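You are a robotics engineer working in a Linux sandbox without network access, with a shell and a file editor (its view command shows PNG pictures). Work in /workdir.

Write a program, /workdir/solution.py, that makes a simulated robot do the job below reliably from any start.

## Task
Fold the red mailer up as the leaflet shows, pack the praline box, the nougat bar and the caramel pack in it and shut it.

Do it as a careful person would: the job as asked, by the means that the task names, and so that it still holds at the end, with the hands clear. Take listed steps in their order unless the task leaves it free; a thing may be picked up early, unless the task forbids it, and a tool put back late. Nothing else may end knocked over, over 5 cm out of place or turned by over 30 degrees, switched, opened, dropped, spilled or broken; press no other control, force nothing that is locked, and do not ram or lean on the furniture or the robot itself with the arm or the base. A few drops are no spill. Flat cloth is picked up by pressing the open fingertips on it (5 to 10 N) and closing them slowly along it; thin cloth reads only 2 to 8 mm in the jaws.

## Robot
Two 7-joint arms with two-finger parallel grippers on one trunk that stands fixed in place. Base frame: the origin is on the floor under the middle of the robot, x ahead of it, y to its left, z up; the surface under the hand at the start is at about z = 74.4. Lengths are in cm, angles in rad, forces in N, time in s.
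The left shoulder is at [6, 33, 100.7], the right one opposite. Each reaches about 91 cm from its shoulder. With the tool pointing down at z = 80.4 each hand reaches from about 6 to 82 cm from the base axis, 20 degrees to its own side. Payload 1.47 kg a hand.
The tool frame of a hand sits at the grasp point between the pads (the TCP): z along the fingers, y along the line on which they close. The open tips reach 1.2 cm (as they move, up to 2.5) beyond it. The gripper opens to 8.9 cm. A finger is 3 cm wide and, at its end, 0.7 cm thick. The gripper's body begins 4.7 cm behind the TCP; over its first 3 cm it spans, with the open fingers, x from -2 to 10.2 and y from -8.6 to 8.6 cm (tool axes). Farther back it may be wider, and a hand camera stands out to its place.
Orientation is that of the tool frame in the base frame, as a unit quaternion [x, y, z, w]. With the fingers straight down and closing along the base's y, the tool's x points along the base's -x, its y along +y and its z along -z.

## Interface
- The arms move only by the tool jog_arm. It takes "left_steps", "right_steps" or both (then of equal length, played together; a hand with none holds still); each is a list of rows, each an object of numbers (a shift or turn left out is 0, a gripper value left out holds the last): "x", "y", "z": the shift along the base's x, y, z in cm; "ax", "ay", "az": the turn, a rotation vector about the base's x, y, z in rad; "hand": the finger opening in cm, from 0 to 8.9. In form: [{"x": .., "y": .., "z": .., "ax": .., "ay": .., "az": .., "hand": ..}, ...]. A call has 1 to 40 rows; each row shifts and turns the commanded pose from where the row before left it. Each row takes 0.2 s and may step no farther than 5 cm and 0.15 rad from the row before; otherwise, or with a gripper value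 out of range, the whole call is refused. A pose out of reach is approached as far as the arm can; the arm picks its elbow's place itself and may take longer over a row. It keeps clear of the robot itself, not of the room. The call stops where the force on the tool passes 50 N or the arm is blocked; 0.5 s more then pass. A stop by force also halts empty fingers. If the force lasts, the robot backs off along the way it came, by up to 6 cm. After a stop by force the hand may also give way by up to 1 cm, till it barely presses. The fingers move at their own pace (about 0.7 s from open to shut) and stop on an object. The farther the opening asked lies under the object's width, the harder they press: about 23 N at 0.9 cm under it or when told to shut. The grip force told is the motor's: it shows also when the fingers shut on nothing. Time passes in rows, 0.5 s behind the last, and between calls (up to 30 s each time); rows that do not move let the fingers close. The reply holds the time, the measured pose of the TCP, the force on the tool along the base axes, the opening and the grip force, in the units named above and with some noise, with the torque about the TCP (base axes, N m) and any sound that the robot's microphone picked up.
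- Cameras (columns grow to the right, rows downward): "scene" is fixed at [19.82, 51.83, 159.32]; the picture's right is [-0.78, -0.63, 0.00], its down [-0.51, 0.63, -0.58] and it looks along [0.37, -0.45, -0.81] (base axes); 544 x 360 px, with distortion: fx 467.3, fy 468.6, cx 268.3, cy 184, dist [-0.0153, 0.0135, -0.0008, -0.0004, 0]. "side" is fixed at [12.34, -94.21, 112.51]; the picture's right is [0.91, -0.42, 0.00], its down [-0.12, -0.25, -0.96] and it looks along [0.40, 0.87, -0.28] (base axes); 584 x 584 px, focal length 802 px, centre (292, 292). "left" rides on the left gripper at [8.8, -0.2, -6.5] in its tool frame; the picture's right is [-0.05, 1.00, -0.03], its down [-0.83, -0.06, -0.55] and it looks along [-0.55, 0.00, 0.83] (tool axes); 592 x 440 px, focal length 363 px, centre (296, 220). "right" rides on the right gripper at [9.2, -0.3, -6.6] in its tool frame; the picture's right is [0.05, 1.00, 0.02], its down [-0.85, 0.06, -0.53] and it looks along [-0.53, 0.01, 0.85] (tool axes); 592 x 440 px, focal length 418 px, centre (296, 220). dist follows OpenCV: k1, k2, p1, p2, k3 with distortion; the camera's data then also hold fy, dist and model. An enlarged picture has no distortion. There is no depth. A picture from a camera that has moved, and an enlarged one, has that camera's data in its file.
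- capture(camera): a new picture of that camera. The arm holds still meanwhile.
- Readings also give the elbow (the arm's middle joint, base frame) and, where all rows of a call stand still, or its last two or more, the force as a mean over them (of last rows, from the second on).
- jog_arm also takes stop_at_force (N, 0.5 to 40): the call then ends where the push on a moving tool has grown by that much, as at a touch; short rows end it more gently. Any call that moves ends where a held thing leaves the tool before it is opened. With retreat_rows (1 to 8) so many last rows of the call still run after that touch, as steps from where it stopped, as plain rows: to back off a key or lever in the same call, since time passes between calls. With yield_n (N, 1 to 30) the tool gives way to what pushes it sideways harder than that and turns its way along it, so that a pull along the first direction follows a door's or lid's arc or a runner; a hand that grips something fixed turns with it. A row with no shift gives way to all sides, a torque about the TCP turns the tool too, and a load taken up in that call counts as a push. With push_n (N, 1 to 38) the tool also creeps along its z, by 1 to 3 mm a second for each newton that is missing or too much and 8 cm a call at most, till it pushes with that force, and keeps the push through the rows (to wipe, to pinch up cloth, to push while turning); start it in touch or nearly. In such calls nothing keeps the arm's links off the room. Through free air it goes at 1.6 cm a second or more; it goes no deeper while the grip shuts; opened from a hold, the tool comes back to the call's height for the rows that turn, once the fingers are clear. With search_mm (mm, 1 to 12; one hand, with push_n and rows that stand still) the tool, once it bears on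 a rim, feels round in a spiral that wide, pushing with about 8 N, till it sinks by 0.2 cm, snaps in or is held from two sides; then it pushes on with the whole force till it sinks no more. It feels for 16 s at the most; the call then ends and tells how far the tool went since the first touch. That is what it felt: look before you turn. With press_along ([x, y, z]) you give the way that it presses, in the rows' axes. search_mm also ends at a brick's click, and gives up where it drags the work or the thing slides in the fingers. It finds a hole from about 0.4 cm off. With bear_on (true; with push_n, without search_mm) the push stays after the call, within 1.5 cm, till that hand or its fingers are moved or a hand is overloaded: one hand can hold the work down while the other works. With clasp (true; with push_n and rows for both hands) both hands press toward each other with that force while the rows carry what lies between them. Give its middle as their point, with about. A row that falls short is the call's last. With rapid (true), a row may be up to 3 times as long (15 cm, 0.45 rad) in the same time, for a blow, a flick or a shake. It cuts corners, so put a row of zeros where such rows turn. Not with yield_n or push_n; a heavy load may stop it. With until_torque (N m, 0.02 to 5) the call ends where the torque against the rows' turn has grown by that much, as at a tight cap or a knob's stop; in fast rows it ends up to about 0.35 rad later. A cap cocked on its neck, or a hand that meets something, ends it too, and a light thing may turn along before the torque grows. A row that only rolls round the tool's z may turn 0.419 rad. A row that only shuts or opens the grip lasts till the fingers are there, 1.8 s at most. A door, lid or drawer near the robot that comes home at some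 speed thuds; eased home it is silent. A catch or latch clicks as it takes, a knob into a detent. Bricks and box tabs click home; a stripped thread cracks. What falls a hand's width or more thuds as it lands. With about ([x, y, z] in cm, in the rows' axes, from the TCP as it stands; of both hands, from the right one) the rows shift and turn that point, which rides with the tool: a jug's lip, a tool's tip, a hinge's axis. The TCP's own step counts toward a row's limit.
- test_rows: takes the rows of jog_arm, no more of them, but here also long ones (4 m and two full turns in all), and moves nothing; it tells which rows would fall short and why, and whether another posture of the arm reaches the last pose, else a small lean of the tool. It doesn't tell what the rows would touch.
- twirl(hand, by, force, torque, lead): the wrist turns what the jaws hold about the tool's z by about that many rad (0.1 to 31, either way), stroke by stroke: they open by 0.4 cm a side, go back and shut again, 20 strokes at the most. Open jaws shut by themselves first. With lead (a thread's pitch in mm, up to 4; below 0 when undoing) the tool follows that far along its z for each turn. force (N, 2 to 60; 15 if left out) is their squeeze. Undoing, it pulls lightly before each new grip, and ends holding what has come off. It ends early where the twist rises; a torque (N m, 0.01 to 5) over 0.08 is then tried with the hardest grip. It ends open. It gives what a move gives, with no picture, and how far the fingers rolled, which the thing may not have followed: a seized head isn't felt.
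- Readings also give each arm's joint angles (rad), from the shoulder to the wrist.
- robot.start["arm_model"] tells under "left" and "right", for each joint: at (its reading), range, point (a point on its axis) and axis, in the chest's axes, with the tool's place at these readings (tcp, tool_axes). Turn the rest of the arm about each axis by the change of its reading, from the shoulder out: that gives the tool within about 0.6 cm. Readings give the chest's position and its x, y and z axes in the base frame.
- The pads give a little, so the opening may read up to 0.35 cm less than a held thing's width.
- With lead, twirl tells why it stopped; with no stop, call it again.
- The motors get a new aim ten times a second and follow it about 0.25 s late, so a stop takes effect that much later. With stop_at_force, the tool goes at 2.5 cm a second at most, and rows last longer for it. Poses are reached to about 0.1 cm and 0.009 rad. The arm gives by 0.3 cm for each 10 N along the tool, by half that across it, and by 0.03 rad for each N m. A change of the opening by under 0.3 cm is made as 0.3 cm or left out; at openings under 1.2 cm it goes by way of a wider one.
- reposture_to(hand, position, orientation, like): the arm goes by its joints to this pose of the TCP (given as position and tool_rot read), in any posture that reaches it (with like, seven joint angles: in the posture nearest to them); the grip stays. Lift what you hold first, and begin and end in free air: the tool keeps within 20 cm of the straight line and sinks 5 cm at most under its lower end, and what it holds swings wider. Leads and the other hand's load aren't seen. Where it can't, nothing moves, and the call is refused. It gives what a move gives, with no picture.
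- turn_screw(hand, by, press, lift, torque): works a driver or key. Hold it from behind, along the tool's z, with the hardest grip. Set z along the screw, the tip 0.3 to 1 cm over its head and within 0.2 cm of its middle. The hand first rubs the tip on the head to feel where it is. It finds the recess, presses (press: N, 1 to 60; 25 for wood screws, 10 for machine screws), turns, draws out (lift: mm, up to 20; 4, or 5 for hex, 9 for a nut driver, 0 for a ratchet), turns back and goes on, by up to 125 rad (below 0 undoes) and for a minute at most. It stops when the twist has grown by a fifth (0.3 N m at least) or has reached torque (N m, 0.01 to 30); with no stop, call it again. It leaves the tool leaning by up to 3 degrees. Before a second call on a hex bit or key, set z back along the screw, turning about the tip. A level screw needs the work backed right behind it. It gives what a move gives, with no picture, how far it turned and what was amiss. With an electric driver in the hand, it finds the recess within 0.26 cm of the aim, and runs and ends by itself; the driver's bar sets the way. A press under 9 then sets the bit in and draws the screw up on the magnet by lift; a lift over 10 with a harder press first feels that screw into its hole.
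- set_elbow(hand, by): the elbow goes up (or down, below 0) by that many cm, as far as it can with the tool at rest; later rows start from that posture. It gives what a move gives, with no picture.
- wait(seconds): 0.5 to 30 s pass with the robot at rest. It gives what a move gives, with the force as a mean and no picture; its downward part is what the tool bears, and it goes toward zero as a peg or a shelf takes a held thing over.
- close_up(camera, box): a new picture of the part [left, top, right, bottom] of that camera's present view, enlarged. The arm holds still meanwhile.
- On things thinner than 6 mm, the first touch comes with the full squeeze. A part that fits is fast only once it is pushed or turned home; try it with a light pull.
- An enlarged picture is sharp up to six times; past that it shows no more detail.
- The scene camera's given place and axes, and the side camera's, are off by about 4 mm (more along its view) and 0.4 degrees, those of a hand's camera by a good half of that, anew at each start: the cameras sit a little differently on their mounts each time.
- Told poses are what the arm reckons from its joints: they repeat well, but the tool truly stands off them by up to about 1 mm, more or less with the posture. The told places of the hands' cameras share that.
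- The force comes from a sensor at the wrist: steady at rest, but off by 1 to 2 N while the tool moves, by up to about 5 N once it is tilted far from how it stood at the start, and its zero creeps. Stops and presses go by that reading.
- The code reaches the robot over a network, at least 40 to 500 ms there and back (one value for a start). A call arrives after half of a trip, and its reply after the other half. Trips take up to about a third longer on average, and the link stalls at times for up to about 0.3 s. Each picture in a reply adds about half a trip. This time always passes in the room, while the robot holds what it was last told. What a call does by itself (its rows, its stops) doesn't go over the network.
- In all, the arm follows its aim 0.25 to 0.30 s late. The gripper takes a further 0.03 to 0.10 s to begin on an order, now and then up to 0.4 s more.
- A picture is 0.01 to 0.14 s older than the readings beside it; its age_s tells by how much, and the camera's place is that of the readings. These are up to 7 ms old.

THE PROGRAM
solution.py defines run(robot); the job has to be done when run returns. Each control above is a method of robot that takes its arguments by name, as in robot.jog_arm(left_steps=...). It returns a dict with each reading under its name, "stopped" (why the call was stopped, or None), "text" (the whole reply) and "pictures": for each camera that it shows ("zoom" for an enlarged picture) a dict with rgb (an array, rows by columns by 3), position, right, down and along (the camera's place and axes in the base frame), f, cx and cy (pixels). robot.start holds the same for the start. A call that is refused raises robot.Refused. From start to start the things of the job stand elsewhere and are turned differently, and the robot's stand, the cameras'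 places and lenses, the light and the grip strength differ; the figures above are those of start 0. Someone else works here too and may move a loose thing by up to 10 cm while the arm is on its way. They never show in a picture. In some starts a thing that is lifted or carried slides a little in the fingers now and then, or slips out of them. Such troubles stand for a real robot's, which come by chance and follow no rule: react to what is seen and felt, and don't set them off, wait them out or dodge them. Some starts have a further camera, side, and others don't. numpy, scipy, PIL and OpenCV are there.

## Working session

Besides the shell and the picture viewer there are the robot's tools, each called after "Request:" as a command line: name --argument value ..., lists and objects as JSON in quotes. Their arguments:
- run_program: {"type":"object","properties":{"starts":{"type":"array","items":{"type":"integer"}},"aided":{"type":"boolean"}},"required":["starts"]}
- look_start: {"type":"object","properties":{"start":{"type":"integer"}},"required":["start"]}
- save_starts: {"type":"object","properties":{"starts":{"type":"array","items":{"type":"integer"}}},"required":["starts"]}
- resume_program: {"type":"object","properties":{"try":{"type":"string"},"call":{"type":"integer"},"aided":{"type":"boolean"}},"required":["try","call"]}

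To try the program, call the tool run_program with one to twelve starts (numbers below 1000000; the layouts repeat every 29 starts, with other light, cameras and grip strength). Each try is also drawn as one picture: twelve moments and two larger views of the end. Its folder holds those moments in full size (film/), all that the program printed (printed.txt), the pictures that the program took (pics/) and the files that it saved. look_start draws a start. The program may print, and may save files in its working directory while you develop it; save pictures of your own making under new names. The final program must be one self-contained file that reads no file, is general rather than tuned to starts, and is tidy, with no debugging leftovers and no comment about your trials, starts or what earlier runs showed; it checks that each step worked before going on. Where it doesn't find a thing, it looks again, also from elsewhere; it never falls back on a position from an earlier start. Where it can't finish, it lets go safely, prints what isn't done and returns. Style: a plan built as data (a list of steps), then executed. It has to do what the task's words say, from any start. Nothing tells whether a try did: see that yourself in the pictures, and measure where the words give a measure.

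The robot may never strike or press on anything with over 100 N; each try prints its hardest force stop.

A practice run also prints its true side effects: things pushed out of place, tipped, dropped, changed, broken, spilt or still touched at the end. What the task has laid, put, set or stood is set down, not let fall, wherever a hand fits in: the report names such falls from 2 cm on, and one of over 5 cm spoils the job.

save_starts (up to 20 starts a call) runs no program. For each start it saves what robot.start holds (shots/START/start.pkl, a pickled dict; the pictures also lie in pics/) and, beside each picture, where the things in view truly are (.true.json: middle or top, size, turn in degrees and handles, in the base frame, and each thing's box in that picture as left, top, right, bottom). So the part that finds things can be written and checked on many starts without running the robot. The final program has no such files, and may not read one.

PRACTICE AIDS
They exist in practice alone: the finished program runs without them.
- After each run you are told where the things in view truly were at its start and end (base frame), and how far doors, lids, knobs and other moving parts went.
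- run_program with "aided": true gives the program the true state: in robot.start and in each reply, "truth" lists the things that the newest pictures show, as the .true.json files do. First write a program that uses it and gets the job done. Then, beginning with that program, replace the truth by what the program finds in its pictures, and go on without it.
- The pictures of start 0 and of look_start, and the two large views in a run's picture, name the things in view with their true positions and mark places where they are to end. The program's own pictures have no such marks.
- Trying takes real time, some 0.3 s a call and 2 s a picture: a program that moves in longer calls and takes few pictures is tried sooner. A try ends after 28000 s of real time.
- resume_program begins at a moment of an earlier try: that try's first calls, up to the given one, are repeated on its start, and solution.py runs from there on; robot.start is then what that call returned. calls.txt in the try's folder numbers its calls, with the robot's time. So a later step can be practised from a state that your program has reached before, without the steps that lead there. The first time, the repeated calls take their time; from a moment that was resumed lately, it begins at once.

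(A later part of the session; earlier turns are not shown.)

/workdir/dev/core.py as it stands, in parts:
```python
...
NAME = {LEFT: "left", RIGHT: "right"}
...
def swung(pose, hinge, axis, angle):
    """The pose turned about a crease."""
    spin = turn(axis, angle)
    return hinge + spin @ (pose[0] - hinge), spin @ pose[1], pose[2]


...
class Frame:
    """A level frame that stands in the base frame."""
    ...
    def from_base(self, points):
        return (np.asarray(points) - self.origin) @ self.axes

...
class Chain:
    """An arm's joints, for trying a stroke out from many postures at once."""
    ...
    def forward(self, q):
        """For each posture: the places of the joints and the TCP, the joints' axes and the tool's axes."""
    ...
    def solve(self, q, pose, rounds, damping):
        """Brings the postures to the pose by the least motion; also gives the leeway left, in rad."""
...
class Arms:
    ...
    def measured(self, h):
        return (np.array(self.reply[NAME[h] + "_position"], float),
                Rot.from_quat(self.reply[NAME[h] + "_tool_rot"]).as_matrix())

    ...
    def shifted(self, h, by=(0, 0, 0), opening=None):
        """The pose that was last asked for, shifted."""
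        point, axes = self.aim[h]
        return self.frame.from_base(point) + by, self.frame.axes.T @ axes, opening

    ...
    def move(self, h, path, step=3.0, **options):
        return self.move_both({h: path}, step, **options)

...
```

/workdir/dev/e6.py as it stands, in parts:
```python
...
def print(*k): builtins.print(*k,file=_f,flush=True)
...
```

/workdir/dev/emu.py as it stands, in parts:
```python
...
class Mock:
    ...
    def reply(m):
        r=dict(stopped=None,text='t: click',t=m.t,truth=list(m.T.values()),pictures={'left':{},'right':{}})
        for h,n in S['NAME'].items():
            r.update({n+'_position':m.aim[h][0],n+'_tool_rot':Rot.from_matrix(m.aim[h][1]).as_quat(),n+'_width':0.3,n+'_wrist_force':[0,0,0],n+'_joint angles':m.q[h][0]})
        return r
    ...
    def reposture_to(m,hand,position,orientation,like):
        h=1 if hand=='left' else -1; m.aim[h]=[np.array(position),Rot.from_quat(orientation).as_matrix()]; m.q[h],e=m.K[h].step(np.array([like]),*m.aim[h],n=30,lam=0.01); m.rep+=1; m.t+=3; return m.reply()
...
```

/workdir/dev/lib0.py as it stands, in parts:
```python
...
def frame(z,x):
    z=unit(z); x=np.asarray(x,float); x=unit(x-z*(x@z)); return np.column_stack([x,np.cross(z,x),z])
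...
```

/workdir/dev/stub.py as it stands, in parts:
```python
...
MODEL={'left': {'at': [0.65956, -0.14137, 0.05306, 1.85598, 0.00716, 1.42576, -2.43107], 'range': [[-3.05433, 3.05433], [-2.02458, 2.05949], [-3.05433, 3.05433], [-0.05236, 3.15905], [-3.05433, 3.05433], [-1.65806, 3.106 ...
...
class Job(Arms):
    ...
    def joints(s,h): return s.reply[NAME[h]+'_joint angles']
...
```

```bash
cd /workdir && cat dev/plan.py dev/stub.py dev/ed.py dev/emu dev/l
```

```text
# ---------------------------------------------------------------- the plan

PLAN = [
    ("find the flat mailer", find_blank, ()),
    ("bring it within reach", slide_blank, ()),
    ("raise the front wall", raise_wall, (FRONT,)),
    ("raise the back wall", raise_wall, (BACK,)),
    ("fold the right back ear in", fold_ear, (RIGHT, BACK)),
    ("fold the right front ear in", fold_ear, (RIGHT, FRONT)),
    ("fold the left back ear in", fold_ear, (LEFT, BACK)),
    ("fold the left front ear in", fold_ear, (LEFT, FRONT)),
    ("raise the left side wall", raise_side, (LEFT, hold_base)),
    ("roll the left inner wall in", roll_side, (LEFT, hold_ears)),
    ("raise the right side wall", raise_side, (RIGHT, hold_floor)),
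    ("roll the right inner wall in", roll_side, (RIGHT, hold_rim)),
    ("pack the praline box", pack, ("praline box", -U, 0.25, (12,))),
    ("pack the nougat bar", pack, ("nougat bar", -V, -1.1, (0, 10, -10, 20, -20))),
    ("pack the caramel pack", pack, ("caramel pack", -V, -1.1, (0, 10, -10, 20, -20))),
    ("fold the left wing in", fold_wing, (LEFT,)),
    ("fold the right wing in", fold_wing, (RIGHT,)),
    ("shut the lid", shut_lid, (RIGHT,)),
]
import pickle,builtins,traceback
np.set_printoptions(precision=2,suppress=True,linewidth=200)
_f=open('log.txt','w')
def log(*k): builtins.print(*k,file=_f,flush=True)
HALF=[(-12.8,0),(-12.8,9),(-12.5,12),(-11.1,14.45),(-6.05,14.45),(-5.33,23.65),(5.33,23.65),(6.05,14.45),(21.6,14.1),(30.4,7.7)]
OUTLINE=np.array([(u,v*s,0) for u,v in HALF for s in(1,-1)])
MODEL={'left': {'at': [0.65956, -0.14137, 0.05306, 1.85598, 0.00716, 1.42576, -2.43107], 'range': [[-3.05433, 3.05433], [-2.02458, 2.05949], [-3.05433, 3.05433], [-0.05236, 3.15905], [-3.05433, 3.05433], [-1.65806, 3.10669], [-3.05433, 3.05433]], 'point': [[6.0, 33.0, 0.0], [6.0, 33.0, 0.0], [2.74, 35.53, 29.01], [6.67, 32.13, 29.75], [33.15, 9.24, 32.5], [33.15, 9.24, 32.5], [38.92, 4.27, 22.81]], 'axis': [[0.0, 0.0, -1.0], [0.6128, 0.7903, 0.0], [0.1114, -0.0864, -0.99], [0.6534, 0.7569, 0.0075], [-0.7498, 0.6459, 0.1434], [0.6527, 0.7576, 0.0004], [-0.0012, 0.0005, 1.0]], 'slides': [False, False, False, False, False, False, False], 'tcp': [38.94, 4.27, 7.83], 'tool_axes': [[-1.0, 0.0006, -0.0012], [0.0006, 1.0, -0.0005], [0.0012, -0.0005, -1.0]]}, 'right': {'at': [-1.13307, -0.60772, 0.67911, 2.18864, 0.36861, 1.45805, 2.54836], 'range': [[-3.05433, 3.05433], [-2.02458, 2.05949], [-3.05433, 3.05433], [-0.05236, 3.15905], [-3.05433, 3.05433], [-1.65806, 3.10669], [-3.05433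, 3.05433]], 'point': [[6.0, -33.0, 0.0], [6.0, -33.0, 0.0], [-1.09, -17.85, 24.06], [3.32, -19.49, 26.39], [33.8, -36.6, 29.68], [33.8, -36.6, 29.68], [40.1, -40.84, 19.97]], 'axis': [[0.0, 0.0, 1.0], [0.9057, 0.4239, 0.0], [-0.242, 0.5171, 0.821], [0.4861, 0.7969, -0.3586], [0.8247, -0.5541, -0.1135], [0.5577, 0.8301, -0.0007], [-0.0012, 0.0, -1.0]], 'slides': [False, False, False, False, False, False, False], 'tcp': [40.08, -40.84, 4.99], 'tool_axes': [[-1.0, -0.0017, 0.0012], [-0.0017, 1.0, 0.0], [-0.0012, 0.0, -1.0]]}}
def _T(a):
    a.seen.update({t['name']:t for t in a.reply.get('truth',[])})
    return {t['name']:t for t in a.reply.get('truth',[])}
def ang(a):
    T={''.join(w[0] for w in n.split()[2:]).upper():t['now'] for n,t in _T(a).items() if 'now' in t and 'mailer' in n}
    return ' '.join('%s=%.0f'%(n,T[n]) for n in sorted(T) if abs(T[n])>2.6 and (abs(T[n]-90)>4.6 or n in('L','TF','LLW','RLW')))
def where(a):
    m=_T(a).get('red mailer')
    if not m: return ''
    return '%s %.0f/%.0f'%(a.frame.from_base(m['centre']).round(1),(m['yaw']+90-a.frame.yaw+90)%180-90,m['tilt'])
def st(a,name,*hs,idle=0):
    log(' ',name,' '.join('%s F%s w%.2f'%(NAME[h][0],(a.force(h)-idle).round(1),a.width(h)) for h in hs),where(a),ang(a))
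class Spy:
    def __init__(s,r): s.r=r; s.start={'arm_model':MODEL,**r.start}; s.Refused=r.Refused; s.n=0
    def __getattr__(s,k):
        def f(**w):
            rep=getattr(s.r,k)(**w); s.n+=1
            extra=[l[:260] for l in rep['text'].split('\n') if not l.startswith(('t:','left_','right_','chest','left joints','right joints')) and 'as much as was asked' not in l]
            if extra and k!='capture': log('   !',s.n,k,extra)
            return rep
        return f
class Job(Arms):
    def __init__(s,robot):
        super().__init__(Spy(robot),Frame((48,12,74.2),0)); s.holds={}; s.raised=set(); s.pile=CARD; s.seen={}; s.pics=[]; s.step=''; _T(s)
    def joints(s,h): return s.reply[NAME[h]+'_joint angles']
    def view(s,h):
        r=s.robot.capture(camera=NAME[h]); p=dict(r['pictures'][NAME[h]]); s.reply={**s.reply,'truth':r.get('truth',[])}; _T(s)
        s.pics.append(dict(pic=p,h=h,step=s.step,raised=set(s.raised),truth=dict(s.seen),frame=(s.frame.origin,s.frame.yaw),tool=s.measured(h),width=s.width(h),carry=s.carrying))
    def spot_blank(s,h):
        s.view(h); m=s.seen['red mailer']; s.frame=Frame((*m['centre'][:2],m['foot_top_z'][0]),m['yaw']%180-90); return True
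    def calibrate(s,views): pass
    def look(s,h):
        s.view(h); m=s.seen['red mailer']; st(s,'look'); old=s.frame
        s.frame=Frame((*m['centre'][:2],old.origin[2]),m['yaw']%180-90); return np.linalg.norm(s.frame.origin-old.origin)
def find_sweet(job,h,name):
    def get():
        t=job.seen[name]; c=job.frame.from_base(t['centre'])*(1,1,0); l,w,_=t['size']; ax=heading(t['yaw']-job.frame.yaw)
        if l<w: l,w,ax=w,l,np.cross(W,ax)
        log('  item',c,l,w,t['yaw']); return c,ax,l,w
    hover(job,h,job.frame.from_base((48,-20,0)),55); job.view(h)
    hover(job,h,get()[0],30); job.view(h)
    return get()
def snap(job,*cams):
    for c in cams or ('scene',):
        p=job.robot.capture(camera=c); job.reply={**job.reply,'truth':p.get('truth',[])}; p=p['pictures'][c]
        if c in('left','right'): continue
        d=job.frame.to_base((0,0,6))-p['position']; z=d@p['along']; x=p['cx']+p['f']*(d@p['right'])/z; y=p['cy']+p['f']*(d@p['down'])/z; r=p['f']*17/z
        job.robot.close_up(camera=c,box=[int(max(0,x-r)),int(max(0,y-r*.75)),int(min(p['rgb'].shape[1],x+r)),int(min(p['rgb'].shape[0],y+r*.75))])
def resumed(robot,z):
    job=Job(robot); job.reply={**job.reply,'truth':robot.capture(camera='scene')['truth']}; _T(job)
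    m=job.seen['red mailer']; job.frame=Frame((*m['centre'][:2],z),m['yaw']%180-90); return job
def run(robot): execute(Job(robot),PLAN)
def execute(job,plan):
    robot=job.robot
    try:
        for what,step,args in plan:
            job.step=what; log('==',what,job.robot.n,round(job.reply['t']))
            for attempt in range(3):
                try: step(job,*args); break
                except Trouble as e:
                    st(job,'TROUBLE %s'%e,LEFT,RIGHT); builtins.print(what,str(e)[:70])
                    if step is not pack or attempt==2: raise
                    job.carrying=False; job.grip(RIGHT,7)
        builtins.print('done',where(job),ang(job))
    except Exception as e:
        builtins.print('STOP',job.step,repr(e)[:200]); log('' if isinstance(e,Trouble) else traceback.format_exc()[-900:],job.joints(1),job.joints(-1))
        for c in('side','scene'):
            try: robot.capture(camera=c)
            except Exception: pass
    pickle.dump(job.pics,open('pics.pkl','wb'))
class Ed:
    def __init__(s,n): s.n='/workdir/dev/%s.py'%n; s.t=open(s.n).read()
    def rep(s,a,b):
        assert s.t.count(a)==1,(s.t.count(a),a)
        s.t=s.t.replace(a,b)
    def between(s,a,b,new):
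        i=s.t.index(a); j=s.t.index(b,i) if b else len(s.t); s.t=s.t[:i]+new+s.t[j:]
    def save(s): open(s.n,'w').write(s.t)
#!/bin/bash
cd /workdir; export OMP_NUM_THREADS=1 OPENBLAS_NUM_THREADS=1
python3 dev/emu.py 0 1 2 3 4 5 6 > /tmp/e1 2>&1 & python3 dev/emu.py 7 8 9 10 11 12 13 14 > /tmp/e2 2>&1; wait; cat /tmp/e1 /tmp/e2 | grep -v '^ *$'
#!/bin/bash
# log of the last run (or run pattern)
cd /workdir; n=${1:-$(ls runs | tail -1 | cut -c1-3)}; for d in runs/${n}*; do echo "#### $d"; grep -v -E "left the tool;|way 0.30 0 " $d/log.txt | cut -c1-170; done
```

```bash
cd /workdir && cat dev/emu.py dev/mont.py dev/ortho.py; ls runs | tail -20; nproc; free -g; df -h /workdir | tail -1
```

```text
# kinematic dry run of the whole plan on the known layouts
import sys,os,json,glob; sys.path.insert(0,'/workdir/dev'); os.chdir('/tmp')
from kin import *
from feas import clear
S={}; exec(''.join(open('/workdir/dev/%s.py'%n).read() for n in('core','fold','plan','stub')),S)
S['require']=lambda *k:None
def touch(s,h,by,force=3,step=.1): s.move(h,[s.shifted(h,np.array(by)*0.5)]); return True
S['Arms'].touch=touch; S['has_card']=lambda *k:True
class Mock:
    Refused=Exception
    def __init__(m,s,lay=None):
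        d=pickle.load(open(f'/workdir/shots/{s}/start.pkl','rb')); m.K=arms(s); m.q={h:np.array([d[n+'_joint angles']]) for h,n in S['NAME'].items()}
        m.T={}
        for f in glob.glob(f'/workdir/shots/{s}/pics/*.true.json'):
            for t in json.load(open(f))['things']: m.T[t['name']]=t
        if lay: m.T['red mailer']['centre'][:2]=lay[:2]; m.T['red mailer']['yaw']=lay[2]-90
        m.aim={h:[x[0] for x in m.K[h].fk(m.q[h])[:2]] for h in m.q}; m.t=0; m.bad={}; m.job=None; m.rep=0
        m.start={**d,**m.reply()}
    def reply(m):
        r=dict(stopped=None,text='t: click',t=m.t,truth=list(m.T.values()),pictures={'left':{},'right':{}})
        for h,n in S['NAME'].items():
            r.update({n+'_position':m.aim[h][0],n+'_tool_rot':Rot.from_matrix(m.aim[h][1]).as_quat(),n+'_width':0.3,n+'_wrist_force':[0,0,0],n+'_joint angles':m.q[h][0]})
        return r
    def jog_arm(m,left_steps=(),right_steps=(),**o):
        m.t+=0.7+0.2*max(len(left_steps),len(right_steps))
        for h,rows in((1,left_steps),(-1,right_steps)):
            k=m.K[h]
            for r in rows:
                d=np.array([r[c] for c in'xyz']); w=np.array([r['a'+c] for c in'xyz']); assert np.linalg.norm(d)<5 and np.linalg.norm(w)<0.15
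                if 'stop_at_force' in o: m.t+=max(0,np.linalg.norm(d)/2.5-0.2)
                m.aim[h]=[m.aim[h][0]+d,Rot.from_rotvec(w).as_matrix()@m.aim[h][1]]
                q,e=k.step(m.q[h],*m.aim[h],n=4,lam=0.004,mx=0.3)
                if e[0]>0.1: q,e=k.step(q,*m.aim[h],n=60,lam=0.004,mx=0.1)
                if np.abs(q-m.q[h]).max()>0.6: m.bad.setdefault((m.job.step.replace('the ','')[:20],'LR'[h<0]),set()).add('fast')
                m.q[h]=q; lim=np.minimum(q-k.rng[:,0],k.rng[:,1]-q)[0]
                key=(m.job.step.replace('the ','')[:20],'LR'[h<0])
                if e[0]>0.15: m.bad.setdefault(key,set()).add('X'+('^' if m.aim[h][0][2]>88 else ''))
                if os.environ.get('DBG') and os.environ['DBG']==key[0]+key[1]: print(m.job.frame.from_base(m.aim[h][0]).round(1),q[0],e)
                if lim.min()<0.05: m.bad.setdefault(key,set()).add('j%d'%(lim.argmin()+1))
        return m.reply()
    def reposture_to(m,hand,position,orientation,like):
        h=1 if hand=='left' else -1; m.aim[h]=[np.array(position),Rot.from_quat(orientation).as_matrix()]; m.q[h],e=m.K[h].step(np.array([like]),*m.aim[h],n=30,lam=0.01); m.rep+=1; m.t+=3; return m.reply()
    def wait(m,seconds): m.t+=seconds; return m.reply()
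    def capture(m,camera): return m.reply()
def go(s,lay=None):
    m=Mock(s,lay); job=m.job=S['Job'](m); ways=[]
    S['st']=lambda a,n,*k,**w: ways.append('{%s %s}'%(''.join(x[0] for x in a.step.split() if x!='the'),n.replace(', ',',').replace('way ','').replace('0.30 ','').replace('tight ',''))) if n.startswith(('way','tight')) and not (n[:3]=='way' and ('(' not in n or 'pack' in a.step) and '0.30' in n) and not (n[0]=='t' and float(n.split()[-1])>0.15) else None
    for what,step,args in S['PLAN']:
        job.step=what; f=job.frame; step(job,*args)
        if step is S['slide_blank'] and np.linalg.norm(f.origin-job.frame.origin)+abs(f.yaw-job.frame.yaw)>0.1:
            m.T['red mailer']['centre'][:2]=job.frame.origin[:2]; m.T['red mailer']['yaw']=job.frame.yaw-90; ways.append('->%s %.0f'%(job.frame.origin[:2].round(),job.frame.yaw))
    print(s,lay or LAY[s],'t=%d rep=%d'%(m.t,m.rep),*ways,'\n     ',' '.join('[%s %s %s]'%(*k,','.join(sorted(v))) for k,v in m.bad.items()),flush=True)
if __name__=='__main__':
    for s in(map(int,sys.argv[1:]) if len(sys.argv)>1 else LAY): go(s)
import sys,glob,os
from PIL import Image,ImageDraw
run=sorted(glob.glob('/workdir/runs/%s*'%sys.argv[1]))[-1] if sys.argv[1]!='-' else sorted(glob.glob('/workdir/runs/*'))[-1]
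pat=sys.argv[2] if len(sys.argv)>2 else ''
fs=[f for f in sorted(glob.glob(run+'/pics/*%s*.png'%pat)) if '/000_' not in f]
if len(sys.argv)>3: fs=eval('fs[%s]'%sys.argv[3])
w=int(sys.argv[4]) if len(sys.argv)>4 else 400
nc=min(len(fs),max(1,1600//w)); nr=(len(fs)+nc-1)//nc
ims=[Image.open(f).convert('RGB') for f in fs]; ims=[i.resize((w,int(w*i.height/i.width))) for i in ims]
h=min(w,max(i.height for i in ims))
M=Image.new('RGB',(nc*w,nr*h))
for k,(f,i) in enumerate(zip(fs,ims)):
    i=i.point(lambda v:int(255*(v/255)**.75)); ImageDraw.Draw(i).text((3,3),os.path.basename(f),fill='yellow'); M.paste(i,(k%nc*w,k//nc*h))
M.save('/tmp/m.png')
import pickle,sys,json,glob,numpy as np,cv2
from PIL import Image
def proj(p,P):
    d=P-p['position']; x=d@p['right'];y=d@p['down'];z=d@p['along']
    x=x/z;y=y/z
    if 'dist' in p:
        k1,k2,p1,p2,k3=p['dist']; r=x*x+y*y; g=1+k1*r+k2*r*r+k3*r**3
        x,y=x*g+2*p1*x*y+p2*(r+2*x*x),y*g+p1*(r+2*y*y)+2*p2*x*y
    return p['cx']+p['f']*x,p['cy']+p.get('fy',p['f'])*y
if __name__=='__main__':
  ims=[]
  for s in range(15):
    d=pickle.load(open(f'shots/{s}/start.pkl','rb'))
    T={}
    for f in glob.glob(f'shots/{s}/pics/*.true.json'):
        for t in json.load(open(f))['things']: T[t['name']]=t
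    m=T['red mailer']; c=np.array(m['centre']);a=np.radians(m['yaw']+90)
    U,V=np.meshgrid(np.arange(55,-35,-.25),np.arange(45,-50,-.25),indexing='ij')
    P=c+np.stack([U*np.cos(a)-V*np.sin(a),U*np.sin(a)+V*np.cos(a),0*U],-1)
    p=d['pictures']['scene']
    x,y=proj(p,P)
    ims.append(cv2.remap(p['rgb'],x.astype('f4'),y.astype('f4'),cv2.INTER_LINEAR))
  Image.fromarray(np.vstack([np.hstack(ims[i*5:i*5+5]) for i in range(3)])).save('/tmp/m.png')
046_start3
046_start9
047_start0
048_start0
049_start0
049_start12
049_start4
049_start9
050_start9
051_start9
052_start9
053_start9
054_start0
054_start1
054_start10
054_start12
054_start2
054_start3
054_start4
054_start7
2
               total        used        free      shared  buff/cache   available
Mem:               3           0           3           0           0           3
Swap:              0           0           0
/dev/vda        252G  2.0G   80G   3% /
```

```bash
cd /workdir && for s in 10 12; do echo "## $s"; tail -22 runs/054_start$s/log.txt | cut -c1-330; done; echo "## 1"; tail -12 runs/054_start1/log.txt | cut -c1-330; echo "## 4"; head -30 runs/054_start4/log.txt | cut -c1-200
```

```text
## 10
== raise the left side wall 171 393
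  look  [0.  0.  0.2] 0/0 BW=59 FW=67 LBE=74 RBE=75
  level 0.39 l F[-0.4  0.5  0.5] w8.64 [0.  0.  0.2] 0/0 BW=59 FW=67 LBE=74 RBE=75
  bite 0.20 l F[ 0.6  3.7 -0.2] w8.71 [0.  0.  0.2] 0/0 BW=59 FW=67 LBE=74 RBE=75
  bite 0.46 l F[-0.5  7.5 -0.3] w8.77 [0.  0.  0.2] 0/0 BW=59 FW=67 LBE=74 RBE=75
  top l F[-1.6  4.5  6.3] w8.80 [0.  0.  0.2] 0/0 BW=59 FW=67 LBE=74 LIW=56 LWT=12 RBE=75
  taken l F[ 1.6 -7.1  0.1] w0.32 [0.  0.  0.2] 0/0 BW=59 FW=67 LBE=74 LIW=47 LOW=7 LWT=10 RBE=75
  88 l F[-2.7  1.9 -7.1] w0.29 [0.  0.2 0.7] 0/3 BW=59 FW=67 LIW=9 RBE=75 ROW=3
== roll the left inner wall in 193 448
   ! 194 jog_arm ['stopped in row 3 (right hand): the held thing left the tool; the commanded pose is now the measured one']
  drawn 6.69 r F[-0.5  0.1  5.2] w7.33 [-0.1  0.   0.2] 0/0 BW=72 FW=79 LIW=24 RBE=79
  drawn 6.13 r F[-0.5  0.3  4.9] w5.99 [-0.1  0.   0.2] 0/0 BW=81 LIW=24 RBE=82
  drawn 5.87 r F[-0.4 -0.5  5.7] w4.55 [-0.1  0.   0.2] 0/0 L=-3 LIW=24 RBE=85
  drawn 5.66 r F[-0.2 -0.4  5.8] w3.44 [-0.1  0.   0.2] 0/0 L=-3 LIW=24
  rolled l F[-0.2 -3.7  4.4] w1.37 [-0.1  0.1  0.2] 0/0 LIW=128 LWT=44
   ! 211 jog_arm ['stopped in row 8 (left hand): the held thing left the tool; the commanded pose is now the measured one']
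  press 5.03 l F[-0.  -0.6 -1.8] w1.12 [-0.1  0.2  0.7] 0/3 LIW=120 LWT=57 ROW=3
   ! 213 jog_arm ["left hand out of reach, approached as far as the arm can: row 1 (row 1: the arm would meet the robot's body; short by 0.0 cm and 0.035 rad)"]
  press 4.70 l F[ 1.   0.5 -0.3] w1.08 [-0.1  0.2  0.5] 0/2 LIW=120 LWT=58
   ! 214 jog_arm ["left hand out of reach, approached as far as the arm can: row 1 (row 1: the arm would meet the robot's body; short by 0.0 cm and 0.0 rad)", 'stops so far: 1', "stopped in row 1 (left hand): the arm was blocked (arm near the robot's body); the commanded pose is now the measured one"]
  TROUBLE stopped in row 1 (left hand): the arm was blocked (arm near the robot's body); the commanded pose is now the measured one l F[ 0.1 -0.2 -0.6] w1.08 r F[-0.8 -0.4  5.6] w3.44 [-0.1  0.1  0.5] 0/2 LIW=120 LWT=58
 [-0.826, -0.134, 1.093, 2.964, 0.492, -0.051, 2.95] [0.967, 0.478, -0.019, 1.874, 0.04, 0.749, 2.578]
## 12
  spring 0.61 l F[-0.6 -0.1  0. ] w0.00 [ 0.1 -0.   0.1] 0/0 BW=60 FW=66 LBE=74 RBE=73
== raise the left side wall 171 437
  look  [ 0.1 -0.   0.1] 0/0 BW=60 FW=66 LBE=74 RBE=73
  level 0.35 l F[-0.3 -0.4  0.7] w8.57 [0.  0.  0.1] 0/0 BW=60 FW=66 LBE=74 RBE=73
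  bite 0.20 l F[-1.6  3.5  1.7] w8.63 [0.  0.  0.1] 0/0 BW=60 FW=66 LBE=74 RBE=73
  bite 0.47 l F[-1.4  9.   0. ] w8.76 [0.  0.  0.1] 0/0 BW=60 FW=66 LBE=74 RBE=73
  top l F[-1.6  3.9  6.2] w8.71 [0.  0.  0.1] 0/0 BW=60 FW=66 LBE=74 LIW=58 LWT=10 RBE=73
  taken l F[  2.8 -10.2  -0.8] w0.32 [0.  0.  0.1] 1/0 BW=60 FW=66 LBE=74 LIW=49 LOW=7 LWT=8 RBE=73
  88 l F[ 2.1  1.5 -6.5] w0.32 [-0.1  0.2  0.6] 1/3 BW=60 FW=66 LIW=11 RBE=73 ROW=3
== roll the left inner wall in 193 496
   ! 194 jog_arm ['stopped in row 3 (right hand): the held thing left the tool; the commanded pose is now the measured one']
  drawn 6.03 r F[ 0.2 -0.2  5.3] w7.73 [-0.1  0.2  0.1] 1/0 BW=77 FW=83 LIW=26 RBE=79
  drawn 5.78 r F[-0.1 -1.   5.9] w6.19 [-0.1  0.2  0.1] 1/0 BW=83 LIW=26 RBE=82
  drawn 5.65 r F[ 0.5 -0.8  5.7] w4.64 [-0.1  0.2  0.1] 1/0 BW=84 LIW=26 RBE=83
  drawn 5.42 r F[ 0.4 -0.2  5.9] w3.49 [-0.1  0.2  0.1] 1/0 LIW=26 RBE=84
  rolled l F[-0.1 -5.3  2.5] w1.60 [-0.1  0.2  0.1] 0/0 LIW=130 LWT=39 RBE=85
  press 4.27 l F[-0.6  1.1  5.9] w1.20 [-0.1  0.2  0.1] 0/0 LIW=122 LWT=54 RBE=85
   ! 212 jog_arm ["left hand out of reach, approached as far as the arm can: row 1 (row 1: the arm would meet the robot's body; short by 0.0 cm and 0.052 rad)"]
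  press 4.08 l F[-0.9 -0.1  4.7] w1.20 [-0.1  0.2  0.1] 0/0 LIW=122 LWT=56 RBE=85
   ! 213 jog_arm ["left hand out of reach, approached as far as the arm can: row 1 (row 1: the arm would meet the robot's body; short by 0.0 cm and 0.0 rad)", 'stops so far: 1', "stopped in row 1 (left hand): the arm was blocked (arm near the robot's body); the commanded pose is now the measured one"]
  TROUBLE stopped in row 1 (left hand): the arm was blocked (arm near the robot's body); the commanded pose is now the measured one l F[-0.3 -1.   1.4] w1.15 r F[-0.4 -0.7  6.6] w3.53 [-0.1  0.2  0.1] 0/0 LIW=121 LWT=57 RBE=85
 [-0.326, -0.258, 0.782, 3.037, 0.581, 0.026, 3.044] [0.946, 0.314, 0.016, 2.084, 0.021, 0.71, 2.62]
## 1
  way 0.30 (1, 25, 60, 39)  [0.  0.  0.2] 0/0 
  look  [0.  0.  0.2] 0/0 
  level 0.50 l F[ 0.5 -0.1  0.6] w8.61 [0.  0.  0.2] 0/0 
  bite 0.20 l F[-1.6  7.8  0.4] w8.76 [0.  0.  0.2] 0/0 
  top l F[-0.6  2.3  3. ] w8.68 [0.  0.  0.2] 0/0 LFE=69
  taken l F[ 1.6 -0.1  1.5] w0.33 [-0.1 -0.1  0.2] 0/0 LFE=64
  up l F[-2.4 -1.1  4.4] w0.33 [-0.1 -0.1  0.2] 0/0 FW=61 LFE=64
   ! 40 jog_arm ['stopped in row 3 (right hand): the held thing left the tool; the commanded pose is now the measured one']
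  both r F[-0.2 -0.5  1.4] w0.33 l F[-0.2  0.2  2.3] w0.33 [0.  0.  0.3] -1/0 FW=60 LFE=64
   ! 52 jog_arm ["right hand out of reach, approached as far as the arm can: row 9 (row 9: the arm would meet the robot's body; short by 0.6 cm and 0.105 rad)"]
  TROUBLE a pose is out of reach l F[-0.5 -0.4  0.4] w8.64 r F[-0.9 -0.7  3. ] w0.33 [0.1 0.2 0.4] 0/1 FW=97 LFE=35 LOW=-3
 [0.07, -0.356, -0.012, 2.145, -0.005, 1.353, 1.107] [-0.367, -1.799, 1.684, 2.667, 2.416, 1.407, 2.251]
## 4
== find the flat mailer 0 0
  way 0.30 0  [ 8.7 12.1  0.3] -47/0 
  way 0.30 0  [ 8.7 12.1  0.3] -47/0 
  way 0.30 0  [0.  0.  0.1] 0/0 
  way 0.30 0  [0.  0.  0.1] 0/0 
== bring it within reach 18 25
  tight right 0.30  [0.  0.  0.1] 0/0 
  look  [-0.   0.1  0.1] 0/0 
  way 0.30 <<run_path>.Frame object at 0x7f9f7a709f10>  [0.  0.  0.1] 0/0 
   ! 26 jog_arm ['stopped in row 3 (right hand): the held thing left the tool; the commanded pose is now the measured one']
  tight right 0.14  [ 0.1 -0.1  0.1] 0/0 
== raise the front wall 39 88
  way 0.30 (1, 25, 60, 25)  [1.  0.9 0.1] -11/0 
  look  [1.1 1.1 0.1] -11/0 
   ! 51 jog_arm ['stopped in row 3 (right hand): the held thing left the tool; the commanded pose is now the measured one']
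  look  [0.1 0.2 0.1] 0/0 
  level 0.41 l F[-0.1  0.3 -0.1] w8.61 [-0.   0.1  0.1] 0/0 
  bite 0.20 l F[0.4 2.9 0.1] w8.65 [-0.   0.1  0.1] 0/0 
  bite 0.37 l F[0.7 5.2 0.1] w8.71 [-0.   0.1  0.1] 0/0 
  top l F[-0.7  3.2  4.8] w8.71 [-0.   0.1  0.1] 0/0 LFE=68
  taken l F[0.3 1.4 1.6] w0.33 [-0.   0.1  0.1] 0/0 LFE=65
  up l F[-3.9  0.3  1.6] w0.26 [-0.   0.1  0.1] 0/0 FW=59 LFE=65
   ! 76 jog_arm ['stopped in row 2 (right hand): the held thing left the tool; the commanded pose is now the measured one']
  both r F[-0.3 -0.5 -0.3] w0.33 l F[1.  0.2 1.5] w0.26 [ 0.1 -0.1  0.2] 0/1 FW=58 LFE=64
  over r F[ 0.4 -0.   2.6] w0.33 [0.3 0.  0.4] -2/2 FW=132 LFE=7 LOW=-6
== raise the back wall 92 204
  way 0.30 (1, 15, 60, 39)  [0.2 0.1 0.1] 0/0 FW=78 LFE=16
  look  [0.2 0.2 0.1] 0/0 FW=78 LFE=16
  tight left 0.25  [0.  0.  0.1] 0/0 FW=78 LFE=16
  level 0.38 l F[-0.4  0.1  2.5] w8.61 [0.  0.  0.1] 0/0 FW=78
```

```bash
cd /workdir && for s in 0 2 3 7; do echo "## $s"; sed -n '/raise the left side/,$p' runs/054_start$s/log.txt | grep -v -E "bite|level|top |taken|drawn|left the tool" | cut -c1-200; done
```

```text
## 0
== raise the left side wall 157 399
  look  [0.  0.  0.1] 0/0 BW=55 FW=67 LBE=75 RBE=74
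  88 l F[ 0.3  1.6 -6.7] w0.32 [0.1 0.2 0.7] 0/3 BW=55 FW=67 LIW=11 RBE=74 ROW=3
   ! 178 jog_arm ['stops so far: 1, the hardest at 50 N', 'stopped in row 1 (right hand): the force on the tool passed its limit at 50 N (the readings are from after the stop); the commanded pose is n
  TROUBLE stopped in row 1 (right hand): the force on the tool passed its limit at 50 N (the readings are from after the stop); the commanded pose is now the measured one l F[-0.1 -0.1  0.7] w4.96 r F
 [0.192, -0.101, 0.176, 2.475, 0.119, 0.74, 0.319] [0.424, 0.358, 0.267, 2.297, 0.59, 0.325, 1.66]
## 2
== raise the left side wall 158 387
  look  [0.  0.  0.2] 0/0 BW=60 FW=66 LBE=74 RBE=74
  88 l F[-3.1  1.1 -7.5] w0.32 [-0.   0.2  0.7] 0/3 BW=60 FW=66 LIW=10 RBE=74 ROW=4
== roll the left inner wall in 180 445
  rolled l F[ 2.2 -2.7  0.3] w1.60 [-0.   0.2  0.2] 0/0 LIW=130 LWT=39 RBE=82
  press 4.02 l F[0.6 0.8 4.6] w1.12 [-0.   0.3  0.2] 0/0 LIW=122 LWT=56 RBE=82
  press 3.83 l F[-1.1  1.7 11.4] w1.20 [-0.   0.3  0.2] 0/0 LIW=115 LWT=65 RBE=82
   ! 200 jog_arm ['heard: click, click']
  press 3.52 l F[-6.2 -0.1 24. ] w1.25 [-0.   0.3  0.2] 0/0 RBE=81
== raise the right side wall 202 503
  look  [-0.   0.2  0.2] 0/0 RBE=81
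  88 r F[-0.2 -4.  -6.8] w0.32 [ 0.  -0.2  0.7] 1/3 RIW=12
== roll the right inner wall in 231 574
  rolled r F[1.2 5.2 3.1] w1.53 [-0.3 -0.   0.2] -1/0 RIW=130 RWT=39
  press 4.11 r F[0.8 0.3 6.2] w1.12 [-0.3 -0.   0.2] -1/0 RIW=122 RWT=56
  press 3.93 r F[-0.9 -2.4 11.8] w1.20 [-0.3 -0.   0.2] -1/0 RIW=119 RWT=61
  press 3.71 r F[-2.8 -3.5 11.5] w1.16 [-0.3 -0.   0.2] -1/0 RIW=100 RWT=81
  press 3.63 r F[ -6.8 -12.8  27.2] w1.25 [-0.3 -0.   0.2] 0/0 
  press 3.57 r F[ -7.4 -15.2  28.8] w1.40 [-0.3 -0.   0.2] 0/0 
  press 3.56 r F[-10.  -18.3  35.7] w1.40 [-0.3 -0.   0.2] 0/0 
  press 3.53 r F[-10.5 -18.7  37.2] w1.40 [-0.3  0.1  0.2] 0/0 
  press 3.57 r F[-10.4 -15.2  38.8] w1.36 [-0.2  0.1  0.2] 0/0 
  TROUBLE the tabs did not click home l F[-3.2 -1.3 26.4] w5.17 r F[0.3 0.6 0.2] w5.96 [-0.2  0.1  0.2] 0/0 
 [-0.126, -0.134, 0.009, 2.641, 0.588, 0.768, 0.988] [0.806, 0.37, 0.133, 1.981, -0.517, 0.663, -1.827]
## 3
== raise the left side wall 159 422
  look  [0.  0.  0.1] 0/0 BW=60 FW=67 LBE=74 RBE=74
  88 l F[ 2.4  2.  -6.8] w0.32 [0.  0.2 0.7] 0/3 BW=60 FW=67 LIW=11 RBE=74 ROW=4
   ! 180 jog_arm ['stops so far: 1, the hardest at 50 N', 'stopped in row 1 (right hand): the force on the tool passed its limit at 50 N (the readings are from after the stop); the commanded pose is n
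  TROUBLE stopped in row 1 (right hand): the force on the tool passed its limit at 50 N (the readings are from after the stop); the commanded pose is now the measured one l F[ 0.7 -0.1 -0.3] w5.00 r F
 [-0.014, -0.028, 0.136, 2.424, 0.105, 0.709, 0.237] [0.553, 0.67, 0.164, 1.782, 0.4, 0.546, 1.717]
## 7
== raise the left side wall 182 437
  look  [0.  0.  0.1] 0/0 BW=60 FW=67 LBE=74 RBE=74
  88 l F[ 1.5  1.  -6.3] w0.32 [0.  0.2 0.7] 0/4 BW=60 FW=67 LIW=8 RBE=74 ROW=4
== roll the left inner wall in 204 491
  rolled l F[ 0.1 -2.3  5.8] w1.40 [0.  0.  0.1] 0/0 LIW=128 LWT=44
  press 4.62 l F[-0.8  0.2 10.7] w0.92 [0.  0.  0.1] 0/0 LIW=120 LWT=59
  press 4.40 l F[-0.9  0.2  8.2] w1.24 [0.  0.  0.1] 0/0 LIW=120 LWT=60
   ! 224 jog_arm ['heard: click, click']
  press 3.64 l F[-5.8 -2.3 24.8] w1.32 [0.  0.  0.1] 0/0 LIW=100 LWT=80
== raise the right side wall 226 546
  look  [ 0.1 -0.   0.1] 0/0 LIW=100 LWT=79
  88 r F[-2.2 -4.4 -6.4] w0.32 [ 0.1 -0.1  0.7] 1/3 LIW=100 LWT=79 RIW=10
   ! 254 jog_arm ['stops so far: 1, the hardest at 58 N', 'stopped in row 1 (left hand): the force on the tool passed its limit at 58 N (the readings are from after the stop); the commanded pose is no
  TROUBLE stopped in row 1 (left hand): the force on the tool passed its limit at 58 N (the readings are from after the stop); the commanded pose is now the measured one l F[ 0.5 -0.4  0.6] w0.00 r F[
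 [-0.012, 0.276, 0.096, 2.398, 0.721, 0.483, 1.141] [0.635, 0.637, 0.157, 1.497, -0.044, 0.967, 0.641]
```

```bash
cd /workdir && cat > /tmp/a.py <<'E'
import os; os.chdir('/tmp')
S={}; exec(''.join(open('/workdir/dev/%s.py'%n).read() for n in('core','fold','plan','stub')),S); globals().update(S)
C={h:Chain(MODEL[NAME[h]],[0,0,100.7]) for h in NAME}
for L,R in (([-0.826, -0.134, 1.093, 2.964, 0.492, -0.051, 2.95],[0.967, 0.478, -0.019, 1.874, 0.04, 0.749, 2.578]),([-0.326, -0.258, 0.782, 3.037, 0.581, 0.026, 3.044],[0.946, 0.314, 0.016, 2.084, 0.021, 0.71, 2.62]),([0.07, -0.356, -0.012, 2.145, -0.005, 1.353, 1.107],[-0.367, -1.799, 1.684, 2.667, 2.416, 1.407, 2.251])):
    for h,q in((1,L),(-1,R)):
        p,a,t=C[h].forward(np.array([q])); print(h,p[0][[0,3,4,6,7]].round(1).tolist(), t[0][:,0].round(2),t[0][:,2].round(2))
E
python3 /tmp/a.py; ls runs/054_start10/pics | tail -4; cat runs/054_start10/calls.txt | tail -8 | cut -c1-200
```

```text
1 [[6.0, 33.0, 100.7], [8.4, 28.7, 130.1], [24.5, 28.3, 98.9], [34.5, 30.4, 92.0], [39.1, 31.3, 77.8]] [-0.95 -0.01 -0.31] [ 0.31  0.06 -0.95]
-1 [[6.0, -33.0, 100.7], [16.4, -18.1, 124.3], [33.8, 6.0, 105.7], [38.5, 12.5, 96.3], [38.6, 13.1, 81.3]] [-0.09 -1.   -0.04] [ 0.01  0.04 -1.  ]
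1 [[6.0, 33.0, 100.7], [3.5, 28.3, 130.0], [21.4, 25.9, 99.9], [31.6, 27.1, 93.0], [36.2, 27.5, 78.8]] [-0.95 -0.01 -0.31] [ 0.31  0.03 -0.95]
-1 [[6.0, -33.0, 100.7], [14.1, -21.6, 126.9], [30.6, 2.2, 107.0], [35.1, 8.7, 97.5], [35.1, 9.3, 82.6]] [-0.1  -0.99 -0.04] [ 0.    0.04 -1.  ]
1 [[6.0, 33.0, 100.7], [0.7, 33.4, 130.0], [35.8, 31.4, 130.1], [43.4, 30.9, 120.4], [43.4, 30.9, 105.5]] [0.5  0.87 0.  ] [-0.  0. -1.]
-1 [[6.0, -33.0, 100.7], [-18.6, -17.9, 93.5], [14.4, -6.7, 97.1], [23.8, -0.6, 91.9], [27.0, 8.6, 80.5]] [-0.47 -0.62 -0.63] [ 0.21  0.62 -0.76]
256_side.json
256_side.png
257_scene.json
257_scene.png
209 495.3 s jog_arm
210 496.3 s jog_arm
211 499.0 s jog_arm
212 499.8 s jog_arm
213 500.8 s jog_arm
214 501.7 s jog_arm
215 501.8 s capture
216 501.8 s capture
```

```bash
cd /workdir && cat runs/*/log.txt runs/*/printed.txt 2>/dev/null | grep -o -E "\((row [0-9]+: )?[a-z][^;)]*[;)]" | sed -E 's/row [0-9]+: //' | sort | uniq -c | sort -rn | head -20; cat dev/kin.py dev/feas.py | head -90
```

```text
     50 (right hand)
     41 (left hand)
     13 (the readings are from after the stop)
     12 (h)
      9 (most recent call last)
      8 (the arm would meet the robot's body;
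      6 (arm near the robot's body)
      5 (job,*args)
      4 (traceback.format_exc()
      4 (s.seen)
      4 (s.frame.origin,s.frame.yaw)
      4 (s,h)
      4 (np.array(self.reply[NAME[h] + "_position"], float)
      4 (e)
      4 (dict(pic=p,h=h,step=s.step,raised=set(s.raised)
      3 (the arm is stretched;
      2 (joint 4 at its end (1 is at the shoulder)
      2 (joint 2, 4 at its end (1 is at the shoulder)
      1 (s.r,k)
      1 (joint 1 at its end (1 is at the shoulder)
import pickle,numpy as np
from scipy.spatial.transform import Rotation as Rot
np.set_printoptions(precision=2,suppress=True,linewidth=200)
LAY={0:(42.8,3.3,3),1:(34.1,10.9,-30),2:(40.9,18.4,0),3:(49.6,13,12),4:(56.7,24.1,-47),5:(44.7,23.1,-15),6:(44.1,17.1,0),7:(48.7,26.7,8),8:(51.7,10.4,-3),9:(43.8,24.8,19),10:(37.6,21.8,3),11:(47.9,18.8,-3),12:(34.3,18.2,3),13:(52,21.2,-2),14:(36.1,13.7,-22)}
def Rz(d): return Rot.from_euler('z',d,degrees=True).as_matrix()
class K:
    def __init__(s,m,chest=(0,0,100.7)):
        s.at,s.rng,s.pt,s.ax=(np.array(m[k],float) for k in('at','range','point','axis')); s.pt=s.pt+chest
        s.tcp=np.array(m['tcp'])+chest; s.T=np.array(m['tool_axes']).T
        s.S=np.array([np.cross(np.eye(3),a) for a in s.ax]); s.S2=s.S@s.S
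    def fk(s,q):
        q=np.atleast_2d(q); d=(q-s.at)[:,:,None,None]; Ri=np.eye(3)+np.sin(d)*s.S+(1-np.cos(d))*s.S2
        R=np.tile(np.eye(3),(len(q),1,1)); p=np.tile(s.pt[0],(len(q),1)); P=[];A=[]
        nxt=np.vstack([s.pt[1:],s.tcp])-s.pt
        for i in range(7):
            P.append(p);A.append(R@s.ax[i]); R=R@Ri[:,i]; p=p+R@nxt[i]
        return p,R@s.T,np.stack(P,1),np.stack(A,1)
    def step(s,q,p,T,w=np.ones(7),lam=1e-3,n=2,mx=0.5):
        for _ in range(n):
            x,R,P,A=s.fk(q)
            e=np.hstack([(p-x)/100,0.3*Rot.from_matrix(T@R.transpose(0,2,1)).as_rotvec()])
            J=np.concatenate([np.cross(A,x[:,None]-P)/100,0.3*A],2).transpose(0,2,1)*w
            dq=(J.transpose(0,2,1)@np.linalg.solve(J@J.transpose(0,2,1)+lam**2*np.eye(6),e[...,None]))[...,0]*w
            dq*=np.minimum(1,mx/(np.abs(dq).max(1,keepdims=True)+1e-9))
            q=np.clip(q+dq,s.rng[:,0],s.rng[:,1])
        return q,np.linalg.norm(e,axis=1)*100
def arms(start=0):
    d=pickle.load(open(f'/workdir/shots/{start}/start.pkl','rb'))
    return {1:K(d['arm_model']['left']),-1:K(d['arm_model']['right'])}
if __name__=='__main__':
  for st,z in((0,74.4),(3,73.7)):
    A=arms(st); L=pickle.load(open(f'/workdir/runs/046_start{st}/poses.pkl','rb')); x,y,yaw=LAY[st]; R=Rz(yaw); o=np.array([x,y,z])
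    print(A[-1].ax[0],A[1].ax[0])
    for h in(1,-1):
        rows=[r for r in L if r[1]==h]; q=np.array([rows[0][5]]); prev=rows[0][5]
        for n,_,p,t,g,qq in rows:
            if qq!=prev:
                err=q[0]-qq
                if np.abs(err).max()>0.15: print(st,h,n[:16],np.array(prev),'->',np.array(qq),'err',err)
                q=np.array([qq]); prev=qq
            q,e=A[h].step(q,o+R@p,R@t,n=3)
import sys; sys.path.insert(0,'/workdir/dev')
from kin import *
A=arms(0); rng=np.random.default_rng(0)
def pts(a,b,n): return a[:,None]+(b-a)[:,None]*np.linspace(0,1,n)[:,None]
def clear(k,q):
    x,R,P,_=k.fk(q); tool=pts(x-6*R[:,:,2],x-27*R[:,:,2],4); tool=np.concatenate([tool,P[:,4:5]],1)
    col=pts(P[:,0],P[:,0]-[0,0,27],5); up=pts(P[:,0],P[:,3],5)
    return np.linalg.norm(tool[:,:,None]-np.concatenate([col,up],1)[:,None],axis=3).min((1,2))
def margin(k,q):
    m=np.minimum(q-k.rng[:,0],k.rng[:,1]-q).min(1)
    return np.minimum(np.minimum(m,q[:,3]-0.6),(clear(k,q)-13.5)/15)
def study(k,path,N=150):
    q=rng.uniform(k.rng[:,0],k.rng[:,1],(N,7))*0.9; q[:,1]*=0.5;q[:,3]=2.2
    q,e=k.step(q,*path[0],n=30,lam=0.02); q=q[e<0.1]
    if not len(q): return q,np.zeros(0)
    q0=q.copy(); m=margin(k,q)
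    for p,t in path[1:]:
        q,e=k.step(q,p,t,n=4,lam=0.004); m=np.minimum(m,np.where(e>0.15,-1,margin(k,q)))
    return q0,m
if __name__=='__main__':
  L=pickle.load(open('/workdir/runs/046_start0/poses.pkl','rb'))
  steps={}
  for n,h,p,t,g,q in L:
    if p[2]<10 and '[%d'%h in n: steps.setdefault((n,h),[]).append((p,t))
  print(' '*24,' '.join('%6d'%s for s in LAY))
  for (n,h),path in steps.items():
    if 'park' in n or n[:2] in('4 ','14'): continue
    if 'crease' in n or 'clamp' in n or 'hold' in n or n[:2] in ('12','17','22'):
        j=[i for i in range(1,len(path)) if np.linalg.norm(path[i][0]-path[i-1][0])>3.2 or Rot.from_matrix(path[i][1]@path[i-1][1].T).magnitude()>0.16]; path=path[j[0]:] if j else path
    P=[path[0]]
    for p,t in path:
        if np.linalg.norm(p-P[-1][0])>3 or Rot.from_matrix(t@P[-1][1].T).magnitude()>0.12: P.append((p,t))
    out=[]
    for s,(x,y,yaw) in LAY.items():
        R=Rz(yaw);o=np.array([x,y,74.2]); q,m=study(A[h],[(o+R@p,R@t) for p,t in P],80)
        nor=np.abs(q[:,4])<1.3
        out.append('%3d/%2d'%(max(-9,min(99,100*m[nor].max(initial=-1))),max(-9,min(99,100*m.max(initial=-1)))))
    print('%-24s'%n[:24],' '.join(out),flush=True)
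```

```bash
cd /workdir && cat > dev/e8.py <<'E'
def run(robot):
    job=Job(robot); job.frame=Frame((0,0,74),0)
    def go(h,q,up=9):
        p,_,t=job.chains[h].forward(np.array([q])); p=p[0,-1]; t=t[0]
        q2,_=job.chains[h].solve(np.array([q]),(p+up*W,t),20,0.2)
        job.reply=job.robot.reposture_to(hand=NAME[h],position=(p+up*W).tolist(),like=q2[0].tolist(),orientation=Rot.from_matrix(t).as_quat().tolist()); job.aim[h]=job.measured(h)
        job.move(h,[(job.frame.from_base(p)+0.7*W,t,1.0)]); print(h,np.array(job.joints(h)))
    def rock():
        for r in (5,-5,-5,5):
            try: job.move(1,[swung(job.shifted(1),job.shifted(1)[0],U,r)]*3)
            except Trouble as e: print(e)
            print(' ',r,np.array(job.joints(1)),[l[60:150] for l in job.reply['text'].split('\n') if 'reach' in l])
    for L,R in (([-0.826, -0.134, 1.093, 2.964, 0.492, -0.051, 2.95],[0.967, 0.478, -0.019, 1.874, 0.04, 0.749, 2.578]),([-0.326, -0.258, 0.782, 3.037, 0.581, 0.026, 3.044],None)):
        try:
            go(1,L); rock()
        except Exception as e: print(repr(e))
    for k in range(12):
        try: job.move(1,[job.shifted(1,(-0.7,0.1,0))])
        except Trouble as e: print(e,job.joints(1)); break
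    print(job.joints(1))
E
dev/mk e8.py
```

```text
(no output)
```

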